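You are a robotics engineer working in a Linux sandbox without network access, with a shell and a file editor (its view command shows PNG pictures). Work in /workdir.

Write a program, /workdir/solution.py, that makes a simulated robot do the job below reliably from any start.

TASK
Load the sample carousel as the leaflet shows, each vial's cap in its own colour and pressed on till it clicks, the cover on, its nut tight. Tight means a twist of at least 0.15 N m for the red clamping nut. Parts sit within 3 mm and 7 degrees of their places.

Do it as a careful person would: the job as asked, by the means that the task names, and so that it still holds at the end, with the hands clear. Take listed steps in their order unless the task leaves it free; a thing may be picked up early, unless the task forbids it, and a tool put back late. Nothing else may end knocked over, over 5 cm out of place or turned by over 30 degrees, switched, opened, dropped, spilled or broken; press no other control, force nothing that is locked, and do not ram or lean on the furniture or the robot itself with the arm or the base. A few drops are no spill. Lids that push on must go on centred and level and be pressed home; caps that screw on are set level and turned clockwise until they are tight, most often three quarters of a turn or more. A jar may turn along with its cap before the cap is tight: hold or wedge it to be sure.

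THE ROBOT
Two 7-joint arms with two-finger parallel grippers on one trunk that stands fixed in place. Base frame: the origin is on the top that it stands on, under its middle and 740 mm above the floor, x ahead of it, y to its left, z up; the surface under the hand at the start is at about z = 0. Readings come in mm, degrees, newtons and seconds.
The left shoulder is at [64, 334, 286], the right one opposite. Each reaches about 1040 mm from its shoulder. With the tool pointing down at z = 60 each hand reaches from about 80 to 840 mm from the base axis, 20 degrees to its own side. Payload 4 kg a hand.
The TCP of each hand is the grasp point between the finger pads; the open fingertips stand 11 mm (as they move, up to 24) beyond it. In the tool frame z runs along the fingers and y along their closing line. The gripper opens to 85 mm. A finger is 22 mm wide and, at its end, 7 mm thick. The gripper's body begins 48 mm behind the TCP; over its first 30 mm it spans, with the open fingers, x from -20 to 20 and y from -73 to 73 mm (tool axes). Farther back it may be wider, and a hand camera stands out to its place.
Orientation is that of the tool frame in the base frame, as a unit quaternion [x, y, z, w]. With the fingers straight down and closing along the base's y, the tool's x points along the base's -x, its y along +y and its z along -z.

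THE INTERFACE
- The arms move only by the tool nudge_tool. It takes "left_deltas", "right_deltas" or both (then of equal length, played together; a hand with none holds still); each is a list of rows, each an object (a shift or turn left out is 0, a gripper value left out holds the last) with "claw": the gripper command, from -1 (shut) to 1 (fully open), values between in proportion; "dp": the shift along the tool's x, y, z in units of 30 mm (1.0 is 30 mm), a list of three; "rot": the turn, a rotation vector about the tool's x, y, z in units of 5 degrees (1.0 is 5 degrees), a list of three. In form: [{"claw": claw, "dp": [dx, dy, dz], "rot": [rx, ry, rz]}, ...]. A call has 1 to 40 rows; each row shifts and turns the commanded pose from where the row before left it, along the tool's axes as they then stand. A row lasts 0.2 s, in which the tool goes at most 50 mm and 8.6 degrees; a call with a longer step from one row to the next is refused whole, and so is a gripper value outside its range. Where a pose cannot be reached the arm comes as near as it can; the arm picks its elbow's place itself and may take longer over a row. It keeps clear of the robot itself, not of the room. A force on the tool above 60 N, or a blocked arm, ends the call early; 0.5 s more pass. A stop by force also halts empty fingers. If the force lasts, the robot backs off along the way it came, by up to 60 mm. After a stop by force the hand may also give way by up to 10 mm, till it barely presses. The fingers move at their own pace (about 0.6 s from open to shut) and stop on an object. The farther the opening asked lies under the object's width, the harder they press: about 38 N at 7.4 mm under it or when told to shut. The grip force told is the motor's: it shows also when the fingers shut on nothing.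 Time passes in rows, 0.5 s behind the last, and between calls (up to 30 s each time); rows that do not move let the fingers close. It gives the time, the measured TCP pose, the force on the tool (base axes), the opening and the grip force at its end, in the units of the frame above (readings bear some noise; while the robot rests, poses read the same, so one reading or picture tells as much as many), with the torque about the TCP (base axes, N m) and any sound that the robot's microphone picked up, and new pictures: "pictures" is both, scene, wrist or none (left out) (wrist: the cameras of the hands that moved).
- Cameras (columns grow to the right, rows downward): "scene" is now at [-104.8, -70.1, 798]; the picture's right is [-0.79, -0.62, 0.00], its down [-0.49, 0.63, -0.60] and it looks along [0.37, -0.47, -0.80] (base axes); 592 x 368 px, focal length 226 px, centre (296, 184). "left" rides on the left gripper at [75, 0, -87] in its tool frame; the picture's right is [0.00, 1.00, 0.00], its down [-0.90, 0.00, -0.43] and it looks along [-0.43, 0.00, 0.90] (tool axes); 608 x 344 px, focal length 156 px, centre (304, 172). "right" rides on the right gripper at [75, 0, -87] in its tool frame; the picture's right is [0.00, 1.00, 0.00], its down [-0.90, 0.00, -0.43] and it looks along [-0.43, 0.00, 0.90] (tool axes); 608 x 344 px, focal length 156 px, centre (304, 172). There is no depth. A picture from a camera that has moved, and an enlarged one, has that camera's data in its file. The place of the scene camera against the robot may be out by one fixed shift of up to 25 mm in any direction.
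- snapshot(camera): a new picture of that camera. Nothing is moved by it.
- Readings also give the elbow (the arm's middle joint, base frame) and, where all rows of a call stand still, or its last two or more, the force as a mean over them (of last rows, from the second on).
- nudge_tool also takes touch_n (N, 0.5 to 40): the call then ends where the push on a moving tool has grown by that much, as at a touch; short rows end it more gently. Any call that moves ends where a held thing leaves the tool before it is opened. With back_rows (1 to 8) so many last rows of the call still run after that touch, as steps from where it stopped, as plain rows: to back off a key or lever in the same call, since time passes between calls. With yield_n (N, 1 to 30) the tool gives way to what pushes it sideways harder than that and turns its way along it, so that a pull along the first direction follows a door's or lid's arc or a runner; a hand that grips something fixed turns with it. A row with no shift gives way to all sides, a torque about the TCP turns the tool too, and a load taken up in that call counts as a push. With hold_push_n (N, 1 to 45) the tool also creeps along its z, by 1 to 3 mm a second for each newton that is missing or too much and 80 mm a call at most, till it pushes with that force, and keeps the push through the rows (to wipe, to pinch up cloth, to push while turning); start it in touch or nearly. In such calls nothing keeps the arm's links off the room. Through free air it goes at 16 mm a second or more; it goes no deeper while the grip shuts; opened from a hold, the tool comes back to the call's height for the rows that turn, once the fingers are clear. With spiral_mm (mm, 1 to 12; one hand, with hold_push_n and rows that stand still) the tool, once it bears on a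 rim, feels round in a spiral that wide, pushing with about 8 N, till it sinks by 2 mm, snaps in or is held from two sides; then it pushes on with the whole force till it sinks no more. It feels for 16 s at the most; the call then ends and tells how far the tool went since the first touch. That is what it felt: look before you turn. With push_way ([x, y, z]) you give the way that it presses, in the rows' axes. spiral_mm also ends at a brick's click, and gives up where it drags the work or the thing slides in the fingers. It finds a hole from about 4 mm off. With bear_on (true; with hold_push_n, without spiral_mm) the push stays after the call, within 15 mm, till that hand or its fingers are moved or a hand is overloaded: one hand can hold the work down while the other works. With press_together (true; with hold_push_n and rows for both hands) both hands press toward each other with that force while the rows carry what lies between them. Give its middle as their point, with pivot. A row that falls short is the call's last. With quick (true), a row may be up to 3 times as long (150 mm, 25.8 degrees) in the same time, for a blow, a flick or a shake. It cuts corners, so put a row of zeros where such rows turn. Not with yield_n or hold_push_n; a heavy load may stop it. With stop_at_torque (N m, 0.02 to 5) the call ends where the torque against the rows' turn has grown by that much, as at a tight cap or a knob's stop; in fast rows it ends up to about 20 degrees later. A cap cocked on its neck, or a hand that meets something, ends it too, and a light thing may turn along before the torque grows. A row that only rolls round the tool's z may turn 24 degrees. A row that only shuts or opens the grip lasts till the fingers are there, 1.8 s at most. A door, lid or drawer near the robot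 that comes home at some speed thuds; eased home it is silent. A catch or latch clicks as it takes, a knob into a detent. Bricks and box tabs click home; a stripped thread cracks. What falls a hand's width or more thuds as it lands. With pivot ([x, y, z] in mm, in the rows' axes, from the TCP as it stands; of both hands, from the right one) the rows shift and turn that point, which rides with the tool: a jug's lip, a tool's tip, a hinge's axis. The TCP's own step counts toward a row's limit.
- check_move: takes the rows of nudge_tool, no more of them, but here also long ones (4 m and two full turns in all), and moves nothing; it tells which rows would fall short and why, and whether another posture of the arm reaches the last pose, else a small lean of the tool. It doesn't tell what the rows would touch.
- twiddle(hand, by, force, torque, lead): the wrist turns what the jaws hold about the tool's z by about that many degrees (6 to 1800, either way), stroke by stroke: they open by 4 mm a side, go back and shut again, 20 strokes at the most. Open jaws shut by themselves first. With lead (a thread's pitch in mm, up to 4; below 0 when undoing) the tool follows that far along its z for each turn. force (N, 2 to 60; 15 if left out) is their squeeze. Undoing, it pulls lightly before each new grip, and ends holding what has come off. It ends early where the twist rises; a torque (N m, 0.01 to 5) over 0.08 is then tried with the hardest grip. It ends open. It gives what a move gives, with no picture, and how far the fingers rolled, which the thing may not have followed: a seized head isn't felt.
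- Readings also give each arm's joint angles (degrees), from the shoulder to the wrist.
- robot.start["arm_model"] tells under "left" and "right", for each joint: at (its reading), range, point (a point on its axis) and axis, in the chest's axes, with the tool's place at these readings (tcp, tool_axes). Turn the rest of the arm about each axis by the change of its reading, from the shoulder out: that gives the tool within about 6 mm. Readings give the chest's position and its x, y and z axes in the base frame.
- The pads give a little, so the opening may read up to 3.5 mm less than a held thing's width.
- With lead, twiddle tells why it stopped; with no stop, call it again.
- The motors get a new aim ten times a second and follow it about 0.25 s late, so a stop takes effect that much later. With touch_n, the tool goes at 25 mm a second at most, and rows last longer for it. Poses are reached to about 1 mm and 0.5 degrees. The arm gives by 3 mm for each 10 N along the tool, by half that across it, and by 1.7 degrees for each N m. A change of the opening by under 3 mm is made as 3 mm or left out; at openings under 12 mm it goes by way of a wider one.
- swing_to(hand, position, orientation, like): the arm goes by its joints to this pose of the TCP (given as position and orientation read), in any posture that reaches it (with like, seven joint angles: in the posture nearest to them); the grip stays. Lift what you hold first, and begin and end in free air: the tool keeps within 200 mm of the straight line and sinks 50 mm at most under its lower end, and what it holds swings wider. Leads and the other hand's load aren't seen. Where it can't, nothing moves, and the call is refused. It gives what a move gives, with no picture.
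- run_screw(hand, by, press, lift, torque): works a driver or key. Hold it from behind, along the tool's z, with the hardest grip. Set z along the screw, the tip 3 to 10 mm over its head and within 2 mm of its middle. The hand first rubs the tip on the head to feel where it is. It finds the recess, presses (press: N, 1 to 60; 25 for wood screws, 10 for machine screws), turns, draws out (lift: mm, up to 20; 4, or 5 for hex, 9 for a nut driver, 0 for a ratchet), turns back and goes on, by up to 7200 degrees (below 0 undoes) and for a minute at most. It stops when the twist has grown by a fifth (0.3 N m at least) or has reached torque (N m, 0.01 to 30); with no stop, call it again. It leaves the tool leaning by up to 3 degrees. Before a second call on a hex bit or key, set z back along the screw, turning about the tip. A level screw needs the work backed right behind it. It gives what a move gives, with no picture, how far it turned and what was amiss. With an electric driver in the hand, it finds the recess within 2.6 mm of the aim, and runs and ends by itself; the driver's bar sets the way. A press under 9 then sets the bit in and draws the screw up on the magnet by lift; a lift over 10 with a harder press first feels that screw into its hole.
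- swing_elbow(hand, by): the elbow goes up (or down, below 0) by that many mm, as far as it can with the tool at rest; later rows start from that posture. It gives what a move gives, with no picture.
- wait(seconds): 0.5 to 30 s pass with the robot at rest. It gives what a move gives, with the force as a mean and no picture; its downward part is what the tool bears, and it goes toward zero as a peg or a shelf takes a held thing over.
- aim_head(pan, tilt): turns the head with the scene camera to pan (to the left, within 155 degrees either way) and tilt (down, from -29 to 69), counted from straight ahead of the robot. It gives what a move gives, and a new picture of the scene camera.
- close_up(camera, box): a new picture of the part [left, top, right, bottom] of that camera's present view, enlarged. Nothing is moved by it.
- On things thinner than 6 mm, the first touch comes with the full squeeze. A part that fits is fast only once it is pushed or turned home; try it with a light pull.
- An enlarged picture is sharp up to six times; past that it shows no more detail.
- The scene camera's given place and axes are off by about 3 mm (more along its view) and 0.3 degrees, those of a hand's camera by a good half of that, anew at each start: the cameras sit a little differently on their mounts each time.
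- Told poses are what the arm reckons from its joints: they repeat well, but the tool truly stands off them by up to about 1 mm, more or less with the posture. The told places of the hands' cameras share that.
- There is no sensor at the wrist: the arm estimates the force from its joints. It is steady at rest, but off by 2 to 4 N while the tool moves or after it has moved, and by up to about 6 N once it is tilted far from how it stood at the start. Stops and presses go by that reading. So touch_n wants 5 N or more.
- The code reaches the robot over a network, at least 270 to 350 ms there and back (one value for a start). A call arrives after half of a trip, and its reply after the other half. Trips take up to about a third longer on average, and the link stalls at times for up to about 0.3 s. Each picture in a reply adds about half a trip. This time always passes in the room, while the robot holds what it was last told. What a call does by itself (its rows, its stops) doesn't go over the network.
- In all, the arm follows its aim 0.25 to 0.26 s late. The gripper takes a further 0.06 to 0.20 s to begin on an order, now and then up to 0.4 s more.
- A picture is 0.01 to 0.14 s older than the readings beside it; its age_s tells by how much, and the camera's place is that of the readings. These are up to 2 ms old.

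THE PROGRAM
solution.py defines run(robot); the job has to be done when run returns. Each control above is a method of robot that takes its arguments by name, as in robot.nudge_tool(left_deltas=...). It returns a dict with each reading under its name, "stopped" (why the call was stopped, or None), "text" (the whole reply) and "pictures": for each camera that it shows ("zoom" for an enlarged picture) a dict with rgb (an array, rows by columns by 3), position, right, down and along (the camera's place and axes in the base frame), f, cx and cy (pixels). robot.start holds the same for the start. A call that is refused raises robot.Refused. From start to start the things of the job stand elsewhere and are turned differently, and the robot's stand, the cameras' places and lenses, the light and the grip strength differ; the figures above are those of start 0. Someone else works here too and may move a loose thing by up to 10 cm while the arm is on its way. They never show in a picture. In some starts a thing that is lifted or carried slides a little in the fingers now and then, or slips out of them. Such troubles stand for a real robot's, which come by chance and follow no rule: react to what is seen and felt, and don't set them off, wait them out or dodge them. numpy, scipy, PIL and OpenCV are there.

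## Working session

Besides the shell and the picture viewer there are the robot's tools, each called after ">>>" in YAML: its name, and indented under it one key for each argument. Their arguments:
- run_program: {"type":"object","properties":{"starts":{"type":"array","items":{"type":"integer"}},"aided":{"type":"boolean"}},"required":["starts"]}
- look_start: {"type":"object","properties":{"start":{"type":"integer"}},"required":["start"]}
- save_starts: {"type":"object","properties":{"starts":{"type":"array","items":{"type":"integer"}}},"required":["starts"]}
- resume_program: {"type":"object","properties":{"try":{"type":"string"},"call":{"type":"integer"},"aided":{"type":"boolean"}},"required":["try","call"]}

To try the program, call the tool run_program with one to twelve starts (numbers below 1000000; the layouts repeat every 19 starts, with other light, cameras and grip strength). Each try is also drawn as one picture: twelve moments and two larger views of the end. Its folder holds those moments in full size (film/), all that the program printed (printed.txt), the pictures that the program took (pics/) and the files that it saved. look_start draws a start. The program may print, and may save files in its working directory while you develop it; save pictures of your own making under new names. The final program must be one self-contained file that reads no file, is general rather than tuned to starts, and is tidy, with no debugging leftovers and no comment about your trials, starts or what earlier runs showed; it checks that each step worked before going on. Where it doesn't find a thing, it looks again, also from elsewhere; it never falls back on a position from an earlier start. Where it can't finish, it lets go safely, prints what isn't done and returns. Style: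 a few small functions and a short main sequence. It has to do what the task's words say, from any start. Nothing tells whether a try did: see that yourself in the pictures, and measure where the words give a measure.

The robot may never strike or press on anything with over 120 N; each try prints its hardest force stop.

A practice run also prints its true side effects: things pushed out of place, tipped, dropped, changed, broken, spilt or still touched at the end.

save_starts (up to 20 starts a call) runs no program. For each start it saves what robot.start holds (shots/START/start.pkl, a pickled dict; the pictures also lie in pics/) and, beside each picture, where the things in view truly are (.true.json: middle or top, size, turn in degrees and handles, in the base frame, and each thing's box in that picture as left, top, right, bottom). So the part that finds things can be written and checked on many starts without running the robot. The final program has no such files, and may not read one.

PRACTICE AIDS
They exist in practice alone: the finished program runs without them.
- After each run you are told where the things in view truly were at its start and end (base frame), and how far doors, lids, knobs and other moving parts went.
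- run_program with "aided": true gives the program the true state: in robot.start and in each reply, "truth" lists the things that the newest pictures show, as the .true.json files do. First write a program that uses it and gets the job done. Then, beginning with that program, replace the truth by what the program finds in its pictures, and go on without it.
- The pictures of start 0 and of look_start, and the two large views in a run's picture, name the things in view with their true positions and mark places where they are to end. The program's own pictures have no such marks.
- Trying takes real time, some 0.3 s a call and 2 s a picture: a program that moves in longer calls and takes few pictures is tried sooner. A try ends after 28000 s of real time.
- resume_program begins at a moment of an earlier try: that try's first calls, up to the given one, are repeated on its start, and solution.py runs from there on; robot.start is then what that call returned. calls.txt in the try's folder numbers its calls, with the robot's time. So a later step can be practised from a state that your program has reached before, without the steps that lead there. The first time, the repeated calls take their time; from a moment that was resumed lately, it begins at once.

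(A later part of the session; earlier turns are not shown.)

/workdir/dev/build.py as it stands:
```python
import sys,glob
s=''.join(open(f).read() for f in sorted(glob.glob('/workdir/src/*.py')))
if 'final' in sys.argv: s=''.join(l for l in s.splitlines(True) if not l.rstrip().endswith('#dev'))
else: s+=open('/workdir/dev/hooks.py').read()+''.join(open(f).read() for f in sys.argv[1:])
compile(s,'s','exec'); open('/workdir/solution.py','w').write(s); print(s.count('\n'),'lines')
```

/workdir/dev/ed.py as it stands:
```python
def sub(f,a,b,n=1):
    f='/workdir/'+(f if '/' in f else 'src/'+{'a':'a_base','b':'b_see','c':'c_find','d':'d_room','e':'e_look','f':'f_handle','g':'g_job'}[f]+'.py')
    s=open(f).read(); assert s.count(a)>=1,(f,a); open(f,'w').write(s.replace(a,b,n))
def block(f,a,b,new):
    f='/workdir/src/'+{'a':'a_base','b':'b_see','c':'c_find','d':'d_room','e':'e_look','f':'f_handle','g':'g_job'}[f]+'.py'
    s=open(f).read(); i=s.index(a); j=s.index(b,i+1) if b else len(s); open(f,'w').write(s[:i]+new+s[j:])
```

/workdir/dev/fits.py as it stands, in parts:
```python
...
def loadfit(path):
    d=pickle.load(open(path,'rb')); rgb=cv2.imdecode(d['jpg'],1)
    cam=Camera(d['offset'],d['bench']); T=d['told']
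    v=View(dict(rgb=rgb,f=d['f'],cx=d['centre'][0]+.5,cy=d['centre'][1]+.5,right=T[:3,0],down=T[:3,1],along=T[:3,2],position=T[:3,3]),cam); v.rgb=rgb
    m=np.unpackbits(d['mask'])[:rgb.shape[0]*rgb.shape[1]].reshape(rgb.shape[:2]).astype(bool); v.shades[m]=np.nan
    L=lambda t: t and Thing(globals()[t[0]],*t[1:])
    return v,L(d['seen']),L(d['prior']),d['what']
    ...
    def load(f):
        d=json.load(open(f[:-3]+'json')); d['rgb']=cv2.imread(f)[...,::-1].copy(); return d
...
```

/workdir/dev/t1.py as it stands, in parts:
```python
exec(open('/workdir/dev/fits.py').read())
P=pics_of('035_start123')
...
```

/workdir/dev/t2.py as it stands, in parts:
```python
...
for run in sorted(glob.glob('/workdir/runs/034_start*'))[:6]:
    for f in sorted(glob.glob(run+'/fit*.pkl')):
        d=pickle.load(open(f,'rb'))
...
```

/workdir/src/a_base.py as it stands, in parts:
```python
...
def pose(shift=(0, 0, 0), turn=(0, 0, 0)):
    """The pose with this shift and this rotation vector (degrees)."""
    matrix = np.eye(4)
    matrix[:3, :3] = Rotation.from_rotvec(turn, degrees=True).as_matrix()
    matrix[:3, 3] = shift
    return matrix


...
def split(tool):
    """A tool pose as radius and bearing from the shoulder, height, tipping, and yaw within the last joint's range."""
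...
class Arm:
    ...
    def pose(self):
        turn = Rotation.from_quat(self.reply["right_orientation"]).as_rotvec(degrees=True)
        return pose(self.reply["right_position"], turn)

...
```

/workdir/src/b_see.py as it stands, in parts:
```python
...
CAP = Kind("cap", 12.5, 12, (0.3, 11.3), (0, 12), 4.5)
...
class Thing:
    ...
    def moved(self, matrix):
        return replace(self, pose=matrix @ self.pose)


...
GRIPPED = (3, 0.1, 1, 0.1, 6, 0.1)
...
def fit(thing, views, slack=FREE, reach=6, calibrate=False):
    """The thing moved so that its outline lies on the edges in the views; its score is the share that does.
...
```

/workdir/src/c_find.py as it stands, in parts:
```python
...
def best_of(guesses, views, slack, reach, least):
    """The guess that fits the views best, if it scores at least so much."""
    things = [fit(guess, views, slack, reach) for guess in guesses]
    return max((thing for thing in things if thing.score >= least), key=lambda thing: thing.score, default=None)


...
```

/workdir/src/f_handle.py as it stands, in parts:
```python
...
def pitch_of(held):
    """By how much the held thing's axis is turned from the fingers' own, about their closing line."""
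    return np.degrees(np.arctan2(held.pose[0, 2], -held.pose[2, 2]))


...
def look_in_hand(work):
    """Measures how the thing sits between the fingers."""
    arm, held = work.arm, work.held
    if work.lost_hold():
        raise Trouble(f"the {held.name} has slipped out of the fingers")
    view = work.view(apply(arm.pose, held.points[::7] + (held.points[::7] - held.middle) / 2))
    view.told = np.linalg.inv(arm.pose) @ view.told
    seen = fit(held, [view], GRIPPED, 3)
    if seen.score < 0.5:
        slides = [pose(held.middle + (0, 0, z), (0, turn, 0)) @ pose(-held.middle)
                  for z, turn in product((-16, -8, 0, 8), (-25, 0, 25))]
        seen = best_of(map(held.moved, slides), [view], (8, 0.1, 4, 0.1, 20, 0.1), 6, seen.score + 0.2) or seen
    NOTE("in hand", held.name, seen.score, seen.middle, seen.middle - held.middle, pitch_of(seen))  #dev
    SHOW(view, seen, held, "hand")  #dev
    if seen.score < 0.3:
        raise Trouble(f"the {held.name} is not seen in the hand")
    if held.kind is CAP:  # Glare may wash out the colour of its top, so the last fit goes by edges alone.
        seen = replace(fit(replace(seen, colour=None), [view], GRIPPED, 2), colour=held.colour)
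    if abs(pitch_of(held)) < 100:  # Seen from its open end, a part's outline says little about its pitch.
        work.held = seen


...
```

```bash
cd /workdir && cat > dev/zslide.py <<'E'
import os,sys; os.environ['OMP_NUM_THREADS']='1'
exec(open('/workdir/dev/fits.py').read())
import collections
def proc(held,view,trigger,gain=0.2):
    seen = fit(held, [view], GRIPPED, 3)
    s0=seen.score
    if seen.score < trigger:
        slides = [pose(held.middle + (0, 0, z), (0, turn, 0)) @ pose(-held.middle) for z, turn in product((-16, -8, 0, 8), (-25, 0, 25))]
        seen = best_of(map(held.moved, slides), [view], (8, 0.1, 4, 0.1, 20, 0.1), 6, seen.score + gain) or seen
    if held.kind is CAP: seen = replace(fit(replace(seen, colour=None), [view], GRIPPED, 2), colour=held.colour)
    return seen,s0
rng=np.random.default_rng(int(sys.argv[1])); res=collections.defaultdict(list)
runs=sorted(glob.glob('/workdir/runs/03[24]_start*'))[int(sys.argv[1])::2]
for run in runs:
    for f in sorted(glob.glob(run+'/fit*.pkl')):
        d=pickle.load(open(f,'rb'))
        if d['what']!='hand': continue
        v,seen,prior,_=loadfit(f)
        if abs(pitch_of(seen))>60 or (seen.kind is CAP and rng.random()<.5): continue
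        key=seen.kind.name+(' white' if seen.colour=='white' else '')
        a=rng.uniform(0,360); r=rng.uniform(3,7)
        slid=seen.moved(pose(seen.middle+r*np.array([np.cos(np.radians(a)),0,np.sin(np.radians(a))]),(0,rng.normal()*4,0))@pose(-seen.middle))
        row=[]
        for start in (prior,slid):
            for trig,gain in ((0.5,.2),(0.78,.2),(0.78,.12)):
                g,s0=proc(start,v,trig,gain); row.append((*(g.middle-seen.middle)[[0,2]],pitch_of(g)-pitch_of(seen),g.score,s0))
        res[key].append((f[14:],row))
pickle.dump(dict(res),open(f'/workdir/dev/zs{sys.argv[1]}.pkl','wb'))
E
(python dev/zslide.py 0 & python dev/zslide.py 1; wait); python - <<'E'
import pickle,numpy as np
A,B=[pickle.load(open(f'/workdir/dev/zs{i}.pkl','rb')) for i in (0,1)]
for k in A:
    R=A[k]+B[k]; r=np.array([x[1] for x in R]); bad=(abs(r[...,0])>1.2)|(abs(r[...,1])>2.5)|(abs(r[...,2])>4)
    print(k,len(r),'bad: unslid',bad.sum(0)[:3],'slid',bad.sum(0)[3:],'s0 pct',np.percentile(r[:,0,4],[0,5,25,50]).round(2))
    for i in np.where(bad[:,2])[0][:6]: print('    ',R[i][0],r[i,2].round(2))
E
```

```text
vial white 48 bad: unslid [12 13 23] slid [45 44 41] s0 pct [0.63 0.66 0.71 0.76]
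     032_start100/fit0067.pkl [ 1.73 -0.4   6.69  0.77  0.77]
     032_start102/fit0061.pkl [  4.65 -11.79  -3.11   0.88   0.75]
     032_start92/fit0061.pkl [-1.67 -0.92 -1.41  0.69  0.69]
     032_start92/fit0067.pkl [-1.8  -0.83 -1.9   0.77  0.77]
     032_start94/fit0073.pkl [ -1.79  12.67 -20.74   0.89   0.73]
     032_start96/fit0067.pkl [  4.05 -17.44  23.4    0.88   0.67]
vial 294 bad: unslid [0 0 4] slid [211 197 161] s0 pct [0.67 0.73 0.79 0.81]
     034_start111/fit0181.pkl [ 1.64 -3.07  0.96  0.9   0.76]
     032_start95/fit0216.pkl [ 4.08 -7.76  2.23  0.88  0.73]
     032_start97/fit0198.pkl [ 1.62 -3.22  0.86  0.87  0.74]
     034_start114/fit0194.pkl [ 1.54 -3.02  0.86  0.9   0.78]
cap white 43 bad: unslid [0 0 0] slid [8 4 3] s0 pct [0.78 0.81 0.86 0.88]
cap 275 bad: unslid [0 0 0] slid [0 0 0] s0 pct [0.61 0.77 0.85 0.89]
cover 46 bad: unslid [0 0 0] slid [16  3  0] s0 pct [0.87 0.88 0.9  0.91]
nut 48 bad: unslid [0 0 0] slid [22 20 17] s0 pct [0.72 0.74 0.79 0.81]
```

```bash
cd /workdir && python - <<'E'
import glob,re,numpy as np
n=0
for f in sorted(glob.glob('/workdir/runs/0[23][0-9]_start*/log.txt')):
    if '/031_' in f: continue
    for l in open(f):
        m=re.match(r'(\d+)s c(\d+) in hand (.*?) ([\d.]+) \((.*?)\) \((.*?)\) (\S+)',l)
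        if m:
            n+=1; d=np.array(m[6].split(),float)
            if abs(d[2])>2.2 or abs(d[0])>2.8: print(f.split('/')[-2],l.strip()[:100])
        if 'slipped' in l: print(f.split('/')[-2],l.strip()[:100])
print(n)
E
```

```text
022_start5 277s c148 in hand green vial 0.84 (7.3 0.0 23.5) (-0.6 0.0 2.9) -76.06
022_start7 512s c225 in hand blue vial 0.43 (-5.2 0.0 39.5) (-2.5 0.0 11.4) -24.65
022_start7 522s c232 in hand blue vial 0.29 (-6.1 0.0 43.3) (-0.9 0.0 3.8) -31.53
023_start5 283s c148 in hand green vial 0.86 (6.9 -0.0 22.4) (-0.8 -0.0 2.4) -75.59
023_start5 310s c163 in hand green vial 0.84 (4.5 0.0 30.1) (-1.8 0.0 3.7) -58.73
023_start7 804s c406 in hand blue cap 0.57 (7.8 0.0 23.7) (2.0 -0.0 2.8) 4.43
024_start11 219s c122 in hand blue vial 0.76 (5.9 -0.0 27.9) (-0.6 -0.0 4.2) -66.98
024_start11 243s c137 in hand blue vial 0.90 (5.3 0.0 30.2) (-1.4 0.0 4.2) -59.64
024_start6 261s c152 in hand green vial 0.81 (7.1 0.0 23.6) (0.2 0.0 2.6) -76.00
024_start6 285s c167 in hand green vial 0.86 (5.1 0.0 29.6) (-1.3 0.0 3.3) -57.15
025_start70 512s c273 in hand orange vial 0.87 (-14.9 -0.0 22.5) (-2.8 -0.0 2.6) 117.06
027_start79 685s c414 TROUBLE the orange cap has slipped out of the fingers
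027_start87 806s c505 in hand nut 0.78 (1.2 0.0 15.4) (0.7 0.0 -2.4) 2.66
027_start89 1016s c683 in hand nut 0.75 (0.8 0.0 15.9) (0.8 0.0 -2.4) 3.27
028_start79 770s c457 TROUBLE the orange cap has slipped out of the fingers
032_start96 147s c61 in hand white vial 0.90 (-1.2 0.0 35.8) (-1.7 0.0 9.4) -20.02
034_start106 849s c498 in hand nut 0.83 (1.0 0.0 15.2) (1.2 0.0 -2.4) 2.56
034_start108 904s c569 in hand nut 0.85 (-0.9 -0.0 20.3) (-1.4 -0.0 2.4) -0.26
2847
```

```bash
cd /workdir && python - <<'E'
exec(open('dev/ed.py').read())
sub('f','''    if seen.score < 0.5:
        slides''','''    sure, gain = (0.78, 0.12) if held.kind.solid else (0.5, 0.2)
    if seen.score < sure:
        slides''')
sub('f','6, seen.score + 0.2) or seen','6, seen.score + gain) or seen')
E
grep -n "sure, gain" -A6 src/f_handle.py; python dev/build.py
```

```text
139:    sure, gain = (0.78, 0.12) if held.kind.solid else (0.5, 0.2)
140-    if seen.score < sure:
141-        slides = [pose(held.middle + (0, 0, z), (0, turn, 0)) @ pose(-held.middle)
142-                  for z, turn in product((-16, -8, 0, 8), (-25, 0, 25))]
143-        seen = best_of(map(held.moved, slides), [view], (8, 0.1, 4, 0.1, 20, 0.1), 6, seen.score + gain) or seen
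144-    NOTE("in hand", held.name, seen.score, seen.middle, seen.middle - held.middle, pitch_of(seen))  #dev
145-    SHOW(view, seen, held, "hand")  #dev
1466 lines
```

>>> run_program:
  starts: [129,130,131,132,133,134,135,136,137,138,139,140]

```text
start 129: the program ran to its end; ended at 1459 s after 666 calls; force stops 0; side effects: none; picture: runs/039_start129/film.png
truly, at the start (base frame, mm): sample carousel middle [506.0, -622.0, 50.0], turned -48.0 degrees; white vial middle [377.0, -419.0, 30.0], turned -45.0 degrees; blue vial middle [290.0, -376.0, 11.0], turned 38.0 degrees; blue vial middle [408.0, -450.0, 30.0], turned -45.0 degrees; orange vial middle [305.0, -461.0, 30.0], turned -170.0 degrees; green vial middle [472.0, -449.0, 30.0], turned -45.0 degrees; orange vial middle [358.0, -308.0, 24.0], turned 36.0 degrees; orange vial middle [441.0, -418.0, 30.0], turned -45.0 degrees; carousel cover middle [637.0, -782.0, 23.0], turned 139.0 degrees; white snap cap middle [374.0, -484.0, 12.0], turned 135.0 degrees; blue snap cap middle [252.0, -470.0, 9.0], turned 83.0 degrees; blue snap cap middle [332.0, -340.0, 6.0], turned -134.0 degrees; orange snap cap middle [322.0, -532.0, 11.0], turned 114.0 degrees; green snap cap middle [382.0, -580.0, 9.0], turned 13.0 degrees; orange snap cap middle [439.0, -482.0, 13.0], turned -124.0 degrees; orange snap cap middle [405.0, -515.0, 12.0], turned 135.0 degrees
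truly, at the end (base frame, mm): sample carousel middle [506.0, -622.0, 50.0], turned -48.0 degrees; white vial middle [472.0, -653.0, 31.0], turned 10.0 degrees; blue vial middle [546.0, -656.0, 31.0], turned -133.0 degrees; blue vial middle [508.0, -669.0, 31.0], turned 66.0 degrees; orange vial middle [513.0, -565.0, 31.0], turned 155.0 degrees; green vial middle [549.0, -583.0, 31.0], turned -134.0 degrees; orange vial middle [562.0, -620.0, 31.0], turned -121.0 degrees; orange vial middle [476.0, -579.0, 31.0], turned -46.0 degrees; carousel cover middle [637.0, -782.0, 23.0], turned 139.0 degrees; white snap cap middle [472.0, -653.0, 51.0], turned 156.0 degrees; blue snap cap middle [546.0, -656.0, 51.0], turned 90.0 degrees; blue snap cap middle [508.0, -669.0, 51.0], turned 8.0 degrees; orange snap cap middle [513.0, -565.0, 51.0], turned 166.0 degrees; green snap cap middle [549.0, -583.0, 51.0], turned -38.0 degrees; orange snap cap middle [439.0, -481.0, 13.0], turned -123.0 degrees; orange snap cap middle [562.0, -620.0, 51.0], turned -52.0 degrees
Trouble: the orange cap cannot be gripped where it lies.
Trouble: the orange cap cannot be gripped where it lies.
Trouble: the orange cap cannot be gripped where it lies.
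Trouble: the orange cap cannot be gripped where it lies.
Trouble: the orange cap cannot be gripped where it lies.
Trouble: the orange cap cannot be gripped where it lies.
Trouble: the orange cap cannot be gripped where it lies.
Trouble: the orange cap cannot be gripped where it lies.
Not done: orange cap onto vial 7; cover onto the post; nut on and tight

start 130: the program ran to its end; ended at 1035 s after 621 calls; force stops 0; side effects: none; picture: runs/039_start130/film.png
truly, at the start (base frame, mm): sample carousel middle [479.0, -639.0, 50.0], turned 134.0 degrees; white vial middle [378.0, -423.0, 30.0], turned -44.0 degrees; blue vial middle [378.0, -359.0, 30.0], turned -44.0 degrees; blue vial middle [410.0, -453.0, 30.0], turned -44.0 degrees; orange vial middle [247.0, -393.0, 24.0], turned 92.0 degrees; green vial middle [473.0, -450.0, 30.0], turned -44.0 degrees; orange vial middle [410.0, -389.0, 30.0], turned -44.0 degrees; orange vial middle [337.0, -314.0, 24.0], turned 95.0 degrees; carousel cover middle [679.0, -719.0, 23.0], turned 142.0 degrees; white snap cap middle [377.0, -488.0, 12.0], turned 136.0 degrees; blue snap cap middle [283.0, -459.0, 12.0], turned 136.0 degrees; blue snap cap middle [345.0, -457.0, 12.0], turned 136.0 degrees; orange snap cap middle [358.0, -541.0, 12.0], turned 151.0 degrees; green snap cap middle [314.0, -489.0, 12.0], turned 136.0 degrees; orange snap cap middle [313.0, -427.0, 12.0], turned 136.0 degrees; orange snap cap middle [292.0, -366.0, 6.0], turned 68.0 degrees
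truly, at the end (base frame, mm): sample carousel middle [480.0, -640.0, 50.0], turned 134.0 degrees; white vial middle [514.0, -608.0, 31.0], turned -175.0 degrees; blue vial middle [477.0, -592.0, 31.0], turned -95.0 degrees; blue vial middle [440.0, -606.0, 31.0], turned -43.0 degrees; orange vial middle [424.0, -643.0, 31.0], turned 137.0 degrees; green vial middle [439.0, -680.0, 31.0], turned 47.0 degrees; orange vial middle [512.0, -682.0, 31.0], turned 135.0 degrees; orange vial middle [475.0, -696.0, 31.0], turned 53.0 degrees; carousel cover middle [476.0, -645.0, 69.0], turned 137.0 degrees; white snap cap middle [514.0, -608.0, 51.0], turned 110.0 degrees; blue snap cap middle [477.0, -592.0, 51.0], turned 64.0 degrees; blue snap cap middle [440.0, -606.0, 51.0], turned -125.0 degrees; orange snap cap middle [424.0, -643.0, 51.0], turned -150.0 degrees; green snap cap middle [439.0, -680.0, 51.0], turned 157.0 degrees; orange snap cap middle [512.0, -682.0, 51.0], turned -116.0 degrees; orange snap cap middle [475.0, -696.0, 51.0], turned -164.0 degrees

start 131: the program ran to its end; ended at 1063 s after 607 calls; force stops 0; side effects: none; picture: runs/039_start131/film.png
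truly, at the start (base frame, mm): sample carousel middle [534.0, -592.0, 50.0], turned -35.0 degrees; white vial middle [323.0, -339.0, 24.0], turned -126.0 degrees; blue vial middle [296.0, -373.0, 24.0], turned -39.0 degrees; blue vial middle [407.0, -460.0, 30.0], turned -46.0 degrees; orange vial middle [346.0, -397.0, 30.0], turned -46.0 degrees; green vial middle [471.0, -459.0, 30.0], turned -46.0 degrees; orange vial middle [409.0, -397.0, 30.0], turned -46.0 degrees; orange vial middle [347.0, -297.0, 24.0], turned -164.0 degrees; carousel cover middle [656.0, -737.0, 23.0], turned 136.0 degrees; white snap cap middle [373.0, -494.0, 12.0], turned 134.0 degrees; blue snap cap middle [258.0, -476.0, 11.0], turned 93.0 degrees; blue snap cap middle [342.0, -462.0, 12.0], turned 134.0 degrees; orange snap cap middle [363.0, -587.0, 10.0], turned -11.0 degrees; green snap cap middle [311.0, -493.0, 12.0], turned 134.0 degrees; orange snap cap middle [251.0, -394.0, 6.0], turned -127.0 degrees; orange snap cap middle [404.0, -525.0, 12.0], turned 134.0 degrees
truly, at the end (base frame, mm): sample carousel middle [534.0, -592.0, 50.0], turned -35.0 degrees; white vial middle [508.0, -630.0, 31.0], turned -87.0 degrees; blue vial middle [547.0, -638.0, 31.0], turned -60.0 degrees; blue vial middle [580.0, -617.0, 31.0], turned 161.0 degrees; orange vial middle [529.0, -536.0, 31.0], turned -85.0 degrees; green vial middle [568.0, -544.0, 31.0], turned -126.0 degrees; orange vial middle [496.0, -558.0, 31.0], turned -41.0 degrees; orange vial middle [589.0, -577.0, 31.0], turned 52.0 degrees; carousel cover middle [538.0, -587.0, 69.0], turned 137.0 degrees; white snap cap middle [508.0, -630.0, 51.0], turned 153.0 degrees; blue snap cap middle [580.0, -617.0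, 51.0], turned -104.0 degrees; blue snap cap middle [547.0, -638.0, 51.0], turned -151.0 degrees; orange snap cap middle [496.0, -558.0, 51.0], turned 96.0 degrees; green snap cap middle [568.0, -544.0, 51.0], turned -13.0 degrees; orange snap cap middle [589.0, -577.0, 51.0], turned 96.0 degrees; orange snap cap middle [529.0, -536.0, 51.0], turned 45.0 degrees

start 132: the program ran to its end; ended at 1150 s after 666 calls; force stops 0; side effects: none; picture: runs/039_start132/film.png
truly, at the start (base frame, mm): sample carousel middle [471.0, -695.0, 50.0], turned -40.0 degrees; white vial middle [377.0, -490.0, 30.0], turned -45.0 degrees; blue vial middle [378.0, -426.0, 30.0], turned -45.0 degrees; blue vial middle [346.0, -364.0, 24.0], turned 164.0 degrees; orange vial middle [330.0, -541.0, 30.0], turned -9.0 degrees; green vial middle [472.0, -520.0, 30.0], turned -45.0 degrees; orange vial middle [409.0, -457.0, 30.0], turned -45.0 degrees; orange vial middle [441.0, -489.0, 30.0], turned -45.0 degrees; carousel cover middle [630.0, -826.0, 23.0], turned 115.0 degrees; white snap cap middle [280.0, -428.0, 6.0], turned 93.0 degrees; blue snap cap middle [281.0, -524.0, 12.0], turned 135.0 degrees; blue snap cap middle [247.0, -481.0, 6.0], turned -162.0 degrees; orange snap cap middle [303.0, -586.0, 10.0], turned 113.0 degrees; green snap cap middle [423.0, -419.0, 6.0], turned 43.0 degrees; orange snap cap middle [312.0, -493.0, 12.0], turned 135.0 degrees; orange snap cap middle [405.0, -586.0, 12.0], turned 135.0 degrees
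truly, at the end (base frame, mm): sample carousel middle [471.0, -696.0, 50.0], turned -40.0 degrees; white vial middle [442.0, -731.0, 31.0], turned 5.0 degrees; blue vial middle [480.0, -743.0, 31.0], turned -74.0 degrees; blue vial middle [515.0, -724.0, 31.0], turned -27.0 degrees; orange vial middle [471.0, -639.0, 31.0], turned -33.0 degrees; green vial middle [509.0, -651.0, 31.0], turned -116.0 degrees; orange vial middle [435.0, -658.0, 31.0], turned -35.0 degrees; orange vial middle [527.0, -686.0, 31.0], turned -163.0 degrees; carousel cover middle [475.0, -691.0, 69.0], turned 118.0 degrees; white snap cap middle [442.0, -731.0, 51.0], turned 154.0 degrees; blue snap cap middle [480.0, -743.0, 51.0], turned 67.0 degrees; blue snap cap middle [515.0, -724.0, 51.0], turned 70.0 degrees; orange snap cap middle [435.0, -658.0, 51.0], turned -132.0 degrees; green snap cap middle [509.0, -651.0, 51.0], turned 57.0 degrees; orange snap cap middle [527.0, -686.0, 51.0], turned -45.0 degrees; orange snap cap middle [471.0, -639.0, 51.0], turned 30.0 degrees
Trouble: the nut is not rightly between the fingers.

start 133: the program ran to its end; ended at 1122 s after 634 calls; force stops 0; side effects: none; picture: runs/039_start133/film.png
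truly, at the start (base frame, mm): sample carousel middle [504.0, -626.0, 50.0], turned 150.0 degrees; white vial middle [377.0, -419.0, 30.0], turned -45.0 degrees; blue vial middle [351.0, -285.0, 24.0], turned 137.0 degrees; blue vial middle [408.0, -450.0, 30.0], turned -45.0 degrees; orange vial middle [346.0, -388.0, 30.0], turned -45.0 degrees; green vial middle [472.0, -449.0, 30.0], turned -45.0 degrees; orange vial middle [249.0, -393.0, 24.0], turned 33.0 degrees; orange vial middle [441.0, -418.0, 30.0], turned -45.0 degrees; carousel cover middle [700.0, -765.0, 23.0], turned 123.0 degrees; white snap cap middle [374.0, -484.0, 12.0], turned 135.0 degrees; blue snap cap middle [259.0, -481.0, 6.0], turned -140.0 degrees; blue snap cap middle [327.0, -346.0, 6.0], turned -160.0 degrees; orange snap cap middle [312.0, -540.0, 6.0], turned 5.0 degrees; green snap cap middle [372.0, -553.0, 12.0], turned 90.0 degrees; orange snap cap middle [300.0, -443.0, 12.0], turned -23.0 degrees; orange snap cap middle [405.0, -515.0, 12.0], turned 135.0 degrees
truly, at the end (base frame, mm): sample carousel middle [506.0, -627.0, 50.0], turned 151.0 degrees; white vial middle [528.0, -586.0, 31.0], turned -137.0 degrees; blue vial middle [489.0, -582.0, 31.0], turned 74.0 degrees; blue vial middle [457.0, -606.0, 31.0], turned -47.0 degrees; orange vial middle [517.0, -682.0, 31.0], turned -63.0 degrees; green vial middle [477.0, -677.0, 31.0], turned 66.0 degrees; orange vial middle [453.0, -646.0, 31.0], turned 102.0 degrees; orange vial middle [548.0, -658.0, 31.0], turned 153.0 degrees; carousel cover middle [502.0, -631.0, 69.0], turned 118.0 degrees; white snap cap middle [528.0, -586.0, 51.0], turned -11.0 degrees; blue snap cap middle [457.0, -606.0, 51.0],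 turned 149.0 degrees; blue snap cap middle [489.0, -582.0, 51.0], turned 174.0 degrees; orange snap cap middle [517.0, -682.0, 51.0], turned 128.0 degrees; green snap cap middle [477.0, -677.0, 51.0], turned -61.0 degrees; orange snap cap middle [453.0, -646.0, 51.0], turned -16.0 degrees; orange snap cap middle [548.0, -658.0, 51.0], turned -81.0 degrees

start 134: the program ran to its end; ended at 1034 s after 581 calls; force stops 0; side effects: none; picture: runs/039_start134/film.png
truly, at the start (base frame, mm): sample carousel middle [533.0, -562.0, 50.0], turned 131.0 degrees; white vial middle [377.0, -419.0, 30.0], turned -45.0 degrees; blue vial middle [292.0, -364.0, 24.0], turned 25.0 degrees; blue vial middle [366.0, -537.0, 30.0], turned -48.0 degrees; orange vial middle [346.0, -388.0, 30.0], turned -45.0 degrees; green vial middle [472.0, -449.0, 30.0], turned -45.0 degrees; orange vial middle [327.0, -314.0, 24.0], turned 19.0 degrees; orange vial middle [441.0, -418.0, 30.0], turned -45.0 degrees; carousel cover middle [678.0, -774.0, 23.0], turned 134.0 degrees; white snap cap middle [261.0, -413.0, 6.0], turned 38.0 degrees; blue snap cap middle [281.0, -453.0, 12.0], turned 135.0 degrees; blue snap cap middle [343.0, -453.0, 12.0], turned 135.0 degrees; orange snap cap middle [267.0, -494.0, 6.0], turned 132.0 degrees; green snap cap middle [312.0, -484.0, 12.0], turned 135.0 degrees; orange snap cap middle [312.0, -422.0, 12.0], turned 135.0 degrees; orange snap cap middle [401.0, -492.0, 12.0], turned 26.0 degrees
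truly, at the end (base frame, mm): sample carousel middle [535.0, -562.0, 50.0], turned 131.0 degrees; white vial middle [569.0, -532.0, 31.0], turned -174.0 degrees; blue vial middle [533.0, -515.0, 31.0], turned -29.0 degrees; blue vial middle [496.0, -527.0, 31.0], turned -35.0 degrees; orange vial middle [527.0, -618.0, 31.0], turned 75.0 degrees; green vial middle [491.0, -600.0, 31.0], turned 52.0 degrees; orange vial middle [478.0, -563.0, 31.0], turned 43.0 degrees; orange vial middle [565.0, -606.0, 31.0], turned 156.0 degrees; carousel cover middle [530.0, -567.0, 69.0], turned 140.0 degrees; white snap cap middle [569.0, -532.0, 51.0], turned -51.0 degrees; blue snap cap middle [533.0, -515.0, 51.0], turned 153.0 degrees; blue snap cap middle [496.0, -527.0, 51.0], turned -126.0 degrees; orange snap cap middle [527.0, -618.0, 51.0], turned -160.0 degrees; green snap cap middle [491.0, -600.0, 51.0], turned 156.0 degrees; orange snap cap middle [478.0, -563.0, 51.0], turned 108.0 degrees; orange snap cap middle [565.0, -606.0, 51.0], turned 109.0 degrees

start 135: the program ran to its end; ended at 999 s after 586 calls; force stops 0; side effects: none; picture: runs/039_start135/film.png
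truly, at the start (base frame, mm): sample carousel middle [542.0, -581.0, 50.0], turned 66.0 degrees; white vial middle [377.0, -419.0, 30.0], turned -45.0 degrees; blue vial middle [378.0, -356.0, 30.0], turned -45.0 degrees; blue vial middle [408.0, -450.0, 30.0], turned -45.0 degrees; orange vial middle [255.0, -383.0, 24.0], turned 169.0 degrees; green vial middle [472.0, -449.0, 30.0], turned -45.0 degrees; orange vial middle [409.0, -387.0, 30.0], turned -45.0 degrees; orange vial middle [441.0, -418.0, 30.0], turned -45.0 degrees; carousel cover middle [663.0, -774.0, 23.0], turned 153.0 degrees; white snap cap middle [374.0, -484.0, 12.0], turned 135.0 degrees; blue snap cap middle [281.0, -453.0, 12.0], turned 135.0 degrees; blue snap cap middle [345.0, -299.0, 6.0], turned -41.0 degrees; orange snap cap middle [372.0, -552.0, 12.0], turned -67.0 degrees; green snap cap middle [312.0, -484.0, 12.0], turned 135.0 degrees; orange snap cap middle [306.0, -401.0, 12.0], turned -60.0 degrees; orange snap cap middle [342.0, -453.0, 12.0], turned 45.0 degrees
truly, at the end (base frame, mm): sample carousel middle [542.0, -581.0, 50.0], turned 67.0 degrees; white vial middle [585.0, -599.0, 31.0], turned 141.0 degrees; blue vial middle [586.0, -559.0, 31.0], turned -158.0 degrees; blue vial middle [558.0, -531.0, 31.0], turned -132.0 degrees; orange vial middle [518.0, -530.0, 31.0], turned 148.0 degrees; green vial middle [490.0, -558.0, 31.0], turned -12.0 degrees; orange vial middle [489.0, -598.0, 31.0], turned 11.0 degrees; orange vial middle [516.0, -626.0, 31.0], turned 66.0 degrees; carousel cover middle [537.0, -578.0, 69.0], turned 158.0 degrees; white snap cap middle [585.0, -599.0, 51.0], turned 6.0 degrees; blue snap cap middle [586.0, -559.0, 51.0],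 turned 0.0 degrees; blue snap cap middle [558.0, -531.0, 51.0], turned -131.0 degrees; orange snap cap middle [518.0, -530.0, 51.0], turned -9.0 degrees; green snap cap middle [490.0, -558.0, 51.0], turned 90.0 degrees; orange snap cap middle [516.0, -626.0, 51.0], turned -37.0 degrees; orange snap cap middle [489.0, -598.0, 51.0], turned 63.0 degrees

start 136: the program ran to its end; ended at 1088 s after 600 calls; force stops 0; side effects: none; picture: runs/039_start136/film.png
truly, at the start (base frame, mm): sample carousel middle [483.0, -564.0, 50.0], turned -145.0 degrees; white vial middle [342.0, -384.0, 30.0], turned -45.0 degrees; blue vial middle [224.0, -352.0, 24.0], turned -158.0 degrees; blue vial middle [373.0, -415.0, 30.0], turned -45.0 degrees; orange vial middle [261.0, -249.0, 24.0], turned 76.0 degrees; green vial middle [436.0, -414.0, 30.0], turned -45.0 degrees; orange vial middle [374.0, -351.0, 30.0], turned -45.0 degrees; orange vial middle [356.0, -502.0, 30.0], turned -178.0 degrees; carousel cover middle [622.0, -712.0, 23.0], turned 125.0 degrees; white snap cap middle [339.0, -449.0, 12.0], turned 135.0 degrees; blue snap cap middle [203.0, -401.0, 6.0], turned 99.0 degrees; blue snap cap middle [308.0, -418.0, 12.0], turned 135.0 degrees; orange snap cap middle [295.0, -517.0, 6.0], turned -82.0 degrees; green snap cap middle [276.0, -449.0, 12.0], turned 135.0 degrees; orange snap cap middle [276.0, -387.0, 12.0], turned 135.0 degrees; orange snap cap middle [261.0, -319.0, 6.0], turned 63.0 degrees
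truly, at the end (base frame, mm): sample carousel middle [482.0, -565.0, 50.0], turned -145.0 degrees; white vial middle [456.0, -526.0, 31.0], turned -92.0 degrees; blue vial middle [435.0, -560.0, 31.0], turned 70.0 degrees; blue vial middle [443.0, -599.0, 31.0], turned 39.0 degrees; orange vial middle [477.0, -620.0, 31.0], turned 159.0 degrees; green vial middle [515.0, -612.0, 31.0], turned 139.0 degrees; orange vial middle [537.0, -579.0, 31.0], turned 157.0 degrees; orange vial middle [529.0, -540.0, 31.0], turned 98.0 degrees; carousel cover middle [486.0, -569.0, 69.0], turned 125.0 degrees; white snap cap middle [456.0, -526.0, 51.0], turned 150.0 degrees; blue snap cap middle [435.0, -560.0, 51.0], turned 154.0 degrees; blue snap cap middle [443.0, -599.0, 51.0], turned -43.0 degrees; orange snap cap middle [529.0, -540.0, 51.0], turned 94.0 degrees; green snap cap middle [515.0, -612.0, 51.0], turned -82.0 degrees; orange snap cap middle [537.0, -579.0, 51.0], turned -52.0 degrees; orange snap cap middle [477.0, -620.0, 51.0], turned 27.0 degrees

start 137: the program ran to its end; ended at 1026 s after 599 calls; force stops 0; side effects: none; picture: runs/039_start137/film.png
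truly, at the start (base frame, mm): sample carousel middle [563.0, -590.0, 50.0], turned -129.0 degrees; white vial middle [377.0, -419.0, 30.0], turned -45.0 degrees; blue vial middle [378.0, -356.0, 30.0], turned -45.0 degrees; blue vial middle [408.0, -450.0, 30.0], turned -45.0 degrees; orange vial middle [359.0, -297.0, 24.0], turned 109.0 degrees; green vial middle [472.0, -449.0, 30.0], turned -45.0 degrees; orange vial middle [409.0, -387.0, 30.0], turned -45.0 degrees; orange vial middle [441.0, -418.0, 30.0], turned -45.0 degrees; carousel cover middle [639.0, -794.0, 23.0], turned 146.0 degrees; white snap cap middle [364.0, -510.0, 12.0], turned 40.0 degrees; blue snap cap middle [253.0, -426.0, 6.0], turned 77.0 degrees; blue snap cap middle [333.0, -432.0, 12.0], turned -132.0 degrees; orange snap cap middle [327.0, -543.0, 9.0], turned 76.0 degrees; green snap cap middle [312.0, -484.0, 12.0], turned 135.0 degrees; orange snap cap middle [293.0, -389.0, 6.0], turned 71.0 degrees; orange snap cap middle [314.0, -336.0, 6.0], turned 142.0 degrees
truly, at the end (base frame, mm): sample carousel middle [565.0, -590.0, 50.0], turned -129.0 degrees; white vial middle [529.0, -561.0, 31.0], turned -3.0 degrees; blue vial middle [536.0, -635.0, 31.0], turned 39.0 degrees; blue vial middle [517.0, -599.0, 31.0], turned -6.0 degrees; orange vial middle [574.0, -646.0, 31.0], turned -131.0 degrees; green vial middle [609.0, -627.0, 31.0], turned 146.0 degrees; orange vial middle [621.0, -589.0, 31.0], turned -177.0 degrees; orange vial middle [602.0, -554.0, 31.0], turned -123.0 degrees; carousel cover middle [569.0, -594.0, 69.0], turned 167.0 degrees; white snap cap middle [529.0, -561.0, 51.0], turned -19.0 degrees; blue snap cap middle [536.0, -635.0, 51.0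], turned -154.0 degrees; blue snap cap middle [517.0, -599.0, 51.0], turned 172.0 degrees; orange snap cap middle [602.0, -554.0, 51.0], turned 105.0 degrees; green snap cap middle [609.0, -627.0, 51.0], turned -90.0 degrees; orange snap cap middle [621.0, -589.0, 51.0], turned -34.0 degrees; orange snap cap middle [574.0, -646.0, 51.0], turned -82.0 degrees

start 138: the program ran to its end; ended at 1050 s after 619 calls; force stops 0; side effects: none; picture: runs/039_start138/film.png
truly, at the start (base frame, mm): sample carousel middle [512.0, -629.0, 50.0], turned 36.0 degrees; white vial middle [255.0, -406.0, 24.0], turned 54.0 degrees; blue vial middle [378.0, -356.0, 30.0], turned -45.0 degrees; blue vial middle [408.0, -450.0, 30.0], turned -45.0 degrees; orange vial middle [346.0, -388.0, 30.0], turned -45.0 degrees; green vial middle [516.0, -410.0, 11.0], turned -48.0 degrees; orange vial middle [302.0, -359.0, 24.0], turned -38.0 degrees; orange vial middle [441.0, -418.0, 30.0], turned -45.0 degrees; carousel cover middle [670.0, -761.0, 23.0], turned 124.0 degrees; white snap cap middle [374.0, -484.0, 12.0], turned 135.0 degrees; blue snap cap middle [256.0, -467.0, 10.0], turned 105.0 degrees; blue snap cap middle [356.0, -294.0, 6.0], turned 87.0 degrees; orange snap cap middle [343.0, -515.0, 12.0], turned 135.0 degrees; green snap cap middle [365.0, -559.0, 12.0], turned 73.0 degrees; orange snap cap middle [312.0, -422.0, 12.0], turned 135.0 degrees; orange snap cap middle [405.0, -515.0, 12.0], turned 135.0 degrees
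truly, at the end (base frame, mm): sample carousel middle [513.0, -630.0, 50.0], turned 34.0 degrees; white vial middle [538.0, -668.0, 31.0], turned 162.0 degrees; blue vial middle [561.0, -635.0, 31.0], turned 159.0 degrees; blue vial middle [553.0, -595.0, 31.0], turned -165.0 degrees; orange vial middle [466.0, -653.0, 31.0], turned 35.0 degrees; green vial middle [480.0, -581.0, 31.0], turned -31.0 degrees; orange vial middle [520.0, -573.0, 31.0], turned -106.0 degrees; orange vial middle [458.0, -615.0, 31.0], turned -5.0 degrees; carousel cover middle [510.0, -625.0, 69.0], turned 122.0 degrees; white snap cap middle [538.0, -668.0, 51.0], turned -122.0 degrees; blue snap cap middle [553.0, -595.0, 51.0], turned -174.0 degrees; blue snap cap middle [561.0, -635.0, 51.0], turned -43.0 degrees; orange snap cap middle [520.0, -573.0, 51.0], turned 145.0 degrees; green snap cap middle [480.0, -581.0, 51.0], turned -11.0 degrees; orange snap cap middle [466.0, -653.0, 51.0], turned 147.0 degrees; orange snap cap middle [458.0, -615.0, 51.0], turned 99.0 degrees

start 139: the program ran to its end; ended at 1092 s after 618 calls; force stops 0; side effects: none; picture: runs/039_start139/film.png
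truly, at the start (base frame, mm): sample carousel middle [513.0, -617.0, 50.0], turned -143.0 degrees; white vial middle [377.0, -419.0, 30.0], turned -45.0 degrees; blue vial middle [378.0, -356.0, 30.0], turned -45.0 degrees; blue vial middle [408.0, -450.0, 30.0], turned -45.0 degrees; orange vial middle [346.0, -388.0, 30.0], turned -45.0 degrees; green vial middle [510.0, -404.0, 11.0], turned 139.0 degrees; orange vial middle [409.0, -387.0, 30.0], turned -45.0 degrees; orange vial middle [282.0, -369.0, 24.0], turned 135.0 degrees; carousel cover middle [686.0, -756.0, 23.0], turned 125.0 degrees; white snap cap middle [350.0, -495.0, 12.0], turned 46.0 degrees; blue snap cap middle [298.0, -526.0, 6.0], turned -144.0 degrees; blue snap cap middle [313.0, -326.0, 6.0], turned 94.0 degrees; orange snap cap middle [380.0, -558.0, 12.0], turned -93.0 degrees; green snap cap middle [247.0, -476.0, 6.0], turned 4.0 degrees; orange snap cap middle [312.0, -422.0, 12.0], turned 135.0 degrees; orange snap cap middle [241.0, -408.0, 6.0], turned 7.0 degrees
truly, at the end (base frame, mm): sample carousel middle [514.0, -618.0, 50.0], turned -143.0 degrees; white vial middle [486.0, -581.0, 31.0], turned -95.0 degrees; blue vial middle [476.0, -653.0, 31.0], turned 36.0 degrees; blue vial middle [466.0, -615.0, 31.0], turned -4.0 degrees; orange vial middle [559.0, -591.0, 31.0], turned -148.0 degrees; green vial middle [548.0, -664.0, 31.0], turned 114.0 degrees; orange vial middle [569.0, -630.0, 31.0], turned 163.0 degrees; orange vial middle [510.0, -674.0, 31.0], turned -96.0 degrees; carousel cover middle [517.0, -622.0, 69.0], turned 125.0 degrees; white snap cap middle [486.0, -581.0, 51.0], turned -44.0 degrees; blue snap cap middle [466.0, -615.0, 51.0], turned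 -179.0 degrees; blue snap cap middle [476.0, -653.0, 51.0], turned 156.0 degrees; orange snap cap middle [510.0, -674.0, 51.0], turned 85.0 degrees; green snap cap middle [548.0, -664.0, 51.0], turned -20.0 degrees; orange snap cap middle [559.0, -591.0, 51.0], turned -30.0 degrees; orange snap cap middle [569.0, -630.0, 51.0], turned -52.0 degrees

start 140: the program ran to its end; ended at 1133 s after 642 calls; force stops 0; side effects: none; picture: runs/039_start140/film.png
truly, at the start (base frame, mm): sample carousel middle [531.0, -600.0, 50.0], turned -47.0 degrees; white vial middle [377.0, -419.0, 30.0], turned -45.0 degrees; blue vial middle [378.0, -356.0, 30.0], turned -45.0 degrees; blue vial middle [408.0, -450.0, 30.0], turned -45.0 degrees; orange vial middle [354.0, -319.0, 24.0], turned 104.0 degrees; green vial middle [472.0, -449.0, 30.0], turned -45.0 degrees; orange vial middle [275.0, -371.0, 24.0], turned 81.0 degrees; orange vial middle [441.0, -418.0, 30.0], turned -45.0 degrees; carousel cover middle [679.0, -739.0, 23.0], turned 146.0 degrees; white snap cap middle [374.0, -484.0, 12.0], turned 135.0 degrees; blue snap cap middle [374.0, -596.0, 6.0], turned -106.0 degrees; blue snap cap middle [343.0, -453.0, 12.0], turned 135.0 degrees; orange snap cap middle [343.0, -515.0, 12.0], turned 135.0 degrees; green snap cap middle [253.0, -443.0, 10.0], turned 1.0 degrees; orange snap cap middle [312.0, -422.0, 12.0], turned 135.0 degrees; orange snap cap middle [405.0, -515.0, 12.0], turned 135.0 degrees
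truly, at the end (base frame, mm): sample carousel middle [532.0, -600.0, 50.0], turned -48.0 degrees; white vial middle [498.0, -632.0, 31.0], turned 3.0 degrees; blue vial middle [533.0, -648.0, 31.0], turned 88.0 degrees; blue vial middle [571.0, -635.0, 31.0], turned 145.0 degrees; orange vial middle [538.0, -544.0, 31.0], turned 37.0 degrees; green vial middle [574.0, -561.0, 31.0], turned -126.0 degrees; orange vial middle [588.0, -598.0, 31.0], turned -54.0 degrees; orange vial middle [501.0, -557.0, 31.0], turned -52.0 degrees; carousel cover middle [536.0, -596.0, 69.0], turned 147.0 degrees; white snap cap middle [498.0, -632.0, 51.0], turned 126.0 degrees; blue snap cap middle [533.0, -648.0, 51.0], turned 75.0 degrees; blue snap cap middle [571.0, -635.0, 51.0], turned 60.0 degrees; orange snap cap middle [588.0, -598.0, 51.0], turned -58.0 degrees; green snap cap middle [574.0, -561.0, 51.0], turned -15.0 degrees; orange snap cap middle [501.0, -557.0, 51.0], turned 66.0 degrees; orange snap cap middle [538.0, -544.0, 51.0], turned 18.0 degrees
Trouble: the blue vial has met nothing at its place.
```

```bash
cd /workdir; grep -B14 -A8 TROUBLE runs/039_start140/log.txt | cut -c1-170; echo; grep -B6 -A8 TROUBLE runs/039_start132/log.txt | cut -c1-170; for s in $(seq 130 140); do echo -n "$s: "; grep feel runs/039_start$s/log.txt | awk '{printf "%s ",$(NF-1)}'; grep "in place nut" runs/039_start$s/log.txt | tail -1 | cut -d' ' -f3-; done
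```

```text
194s c94 lower vial True (0.0 -0.5 -0.9) 6.57 
197s c97 track 0.96 (0.1 -0.3) -0.02
197s c98 in place blue vial 0.76 (0.3 -0.2 -0.0) 0.29
197s c98 ===== load_vial 2
197s c98 choose 0.01 5 (368.3 -18.4 -230.1 0.3 0.4 0.0 175.7) 0
207s c103 hover blue vial (407.3 -451.2 29.4) 0.46 0.58 (1.5 -0.1 0.0)
211s c105 gripped 22.10 23.90 (0.2 0.9 0.9)
212s c107 in hand blue vial 0.86 (-1.8 0.0 27.5) (-1.8 0.0 0.1) 0.17
212s c107 choose 0.56 4 (591.6 -30.5 -227.5 0.0 0.2 0.0 0.0) 0
220s c111 track 0.97 (-0.2 -0.2) 0.02
225s c113 in hand blue vial 0.84 (-1.6 0.0 27.5) (0.3 0.0 -0.0) -0.18
225s c114 track 0.96 (0.0 0.3) -0.09
228s c116   above (0.3 0.3)
231s c117 lower vial False (1.1 -0.4 -0.8) 6.69 
231s c117 TROUBLE the blue vial has met nothing at its place
231s c117 ===== load_vial 2
231s c117 choose 6.57 5 (602.1 -40.9 -235.0 0.1 0.1 0.0 140.0) 0
242s c121 set down 0 0 True (0.5 0.3 -0.2)
284s c144 search carousel (533.6 -597.1) 0.72 (376.5 -450.3) 0.75
284s c144 choose 0.00 5 (600.8 -40.8 -236.0 0.0 -0.0 -0.0 135.0) 0
291s c148 hover blue vial (512.7 -727.7 23.5) 0.00 0.84 (-0.3 -0.2 -0.0)
297s c150 gripped 21.60 24.10 (-0.4 0.4 -0.5)
298s c152 in hand blue vial 0.83 (0.7 0.0 26.3) (0.2 0.0 0.3) 0.94

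740s c467 ===== fit_nut
778s c488 search nut (474.0 -691.4) 0.46 (376.9 -520.8) 0.79
791s c494 inspect nut (691.1 -922.4 6.0) 0.00 0.97
791s c494 choose 2.58 5 (860.6 -42.9 -251.6 -15.0 -26.0 0.0 150.0) 0
797s c498 hover nut (691.1 -922.4 14.0) 0.00 0.87 (-1.7 0.7 0.0)
802s c500 gripped 0.00 19.90 (0.3 0.3 -0.3)
802s c500 TROUBLE the nut is not rightly between the fingers
802s c500 ===== fit_nut
846s c523 search nut (474.3 -691.0) 0.45 (376.8 -520.6) 0.78
859s c529 inspect nut (640.5 -850.5 6.0) 0.00 0.95
859s c529 choose 1.02 5 (773.6 -41.5 -251.7 -8.5 -8.5 0.0 135.0) 0
864s c533 hover nut (640.5 -850.5 14.0) 0.00 0.82 (-1.4 0.8 0.0)
869s c535 gripped 31.50 27.00 (-0.4 0.1 -0.3)
870s c537 in hand nut 0.79 (1.3 0.0 19.3) (1.0 0.0 -1.3) 9.84
870s c537 choose 0.54 5 (543.2 -40.5 -162.2 -6.6 -7.3 0.0 138.0) 0
130: 0.00 0.02 0.00 0.00 0.00 0.02 0.02 0.01 0.01 0.03 0.02 0.04 0.58 in place nut 0.98 (0.6 0.5 0.3) 0.19
131: 0.00 0.04 0.01 0.02 0.01 0.01 -0.01 0.04 0.02 0.19 0.22 in place nut 0.97 (-0.5 -0.4 0.1) 0.24
132: -0.01 0.00 0.02 -0.02 0.06 0.02 -0.02 0.01 -0.01 0.30 in place nut 0.97 (-0.6 -0.1 0.2) 0.09
133: 0.02 0.04 0.03 0.01 0.03 -0.01 0.01 0.00 0.03 0.02 0.01 0.01 0.31 in place nut 0.98 (0.6 0.5 0.2) 0.31
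134: 0.01 0.01 0.02 0.02 0.02 0.04 0.04 0.02 0.04 0.58 in place nut 0.98 (0.4 0.3 -0.2) 0.08
135: -0.01 0.00 0.03 -0.02 0.02 0.02 0.02 0.03 0.26 in place nut 0.97 (-0.2 0.6 0.4) 0.05
136: 0.01 0.02 0.03 0.02 -0.05 -0.01 0.01 0.03 0.00 0.38 in place nut 0.98 (0.4 -0.3 0.3) 0.14
137: 0.02 0.04 0.00 0.00 0.02 0.02 0.01 0.02 0.01 0.03 0.45 in place nut 0.95 (0.5 -0.4 0.5) 0.06
138: 0.02 0.02 0.02 0.02 -0.03 0.01 0.04 0.03 0.19 0.32 in place nut 1.00 (-0.3 0.4 -0.4) 0.03
139: 0.03 0.02 0.07 0.01 -0.03 0.02 0.01 0.01 -0.04 0.34 in place nut 0.95 (0.5 -0.4 0.1) 0.14
140: 0.02 0.00 0.02 0.03 0.00 -0.01 0.01 0.03 0.17 0.34 in place nut 1.00 (-0.4 -0.4 -0.1) 0.16
```

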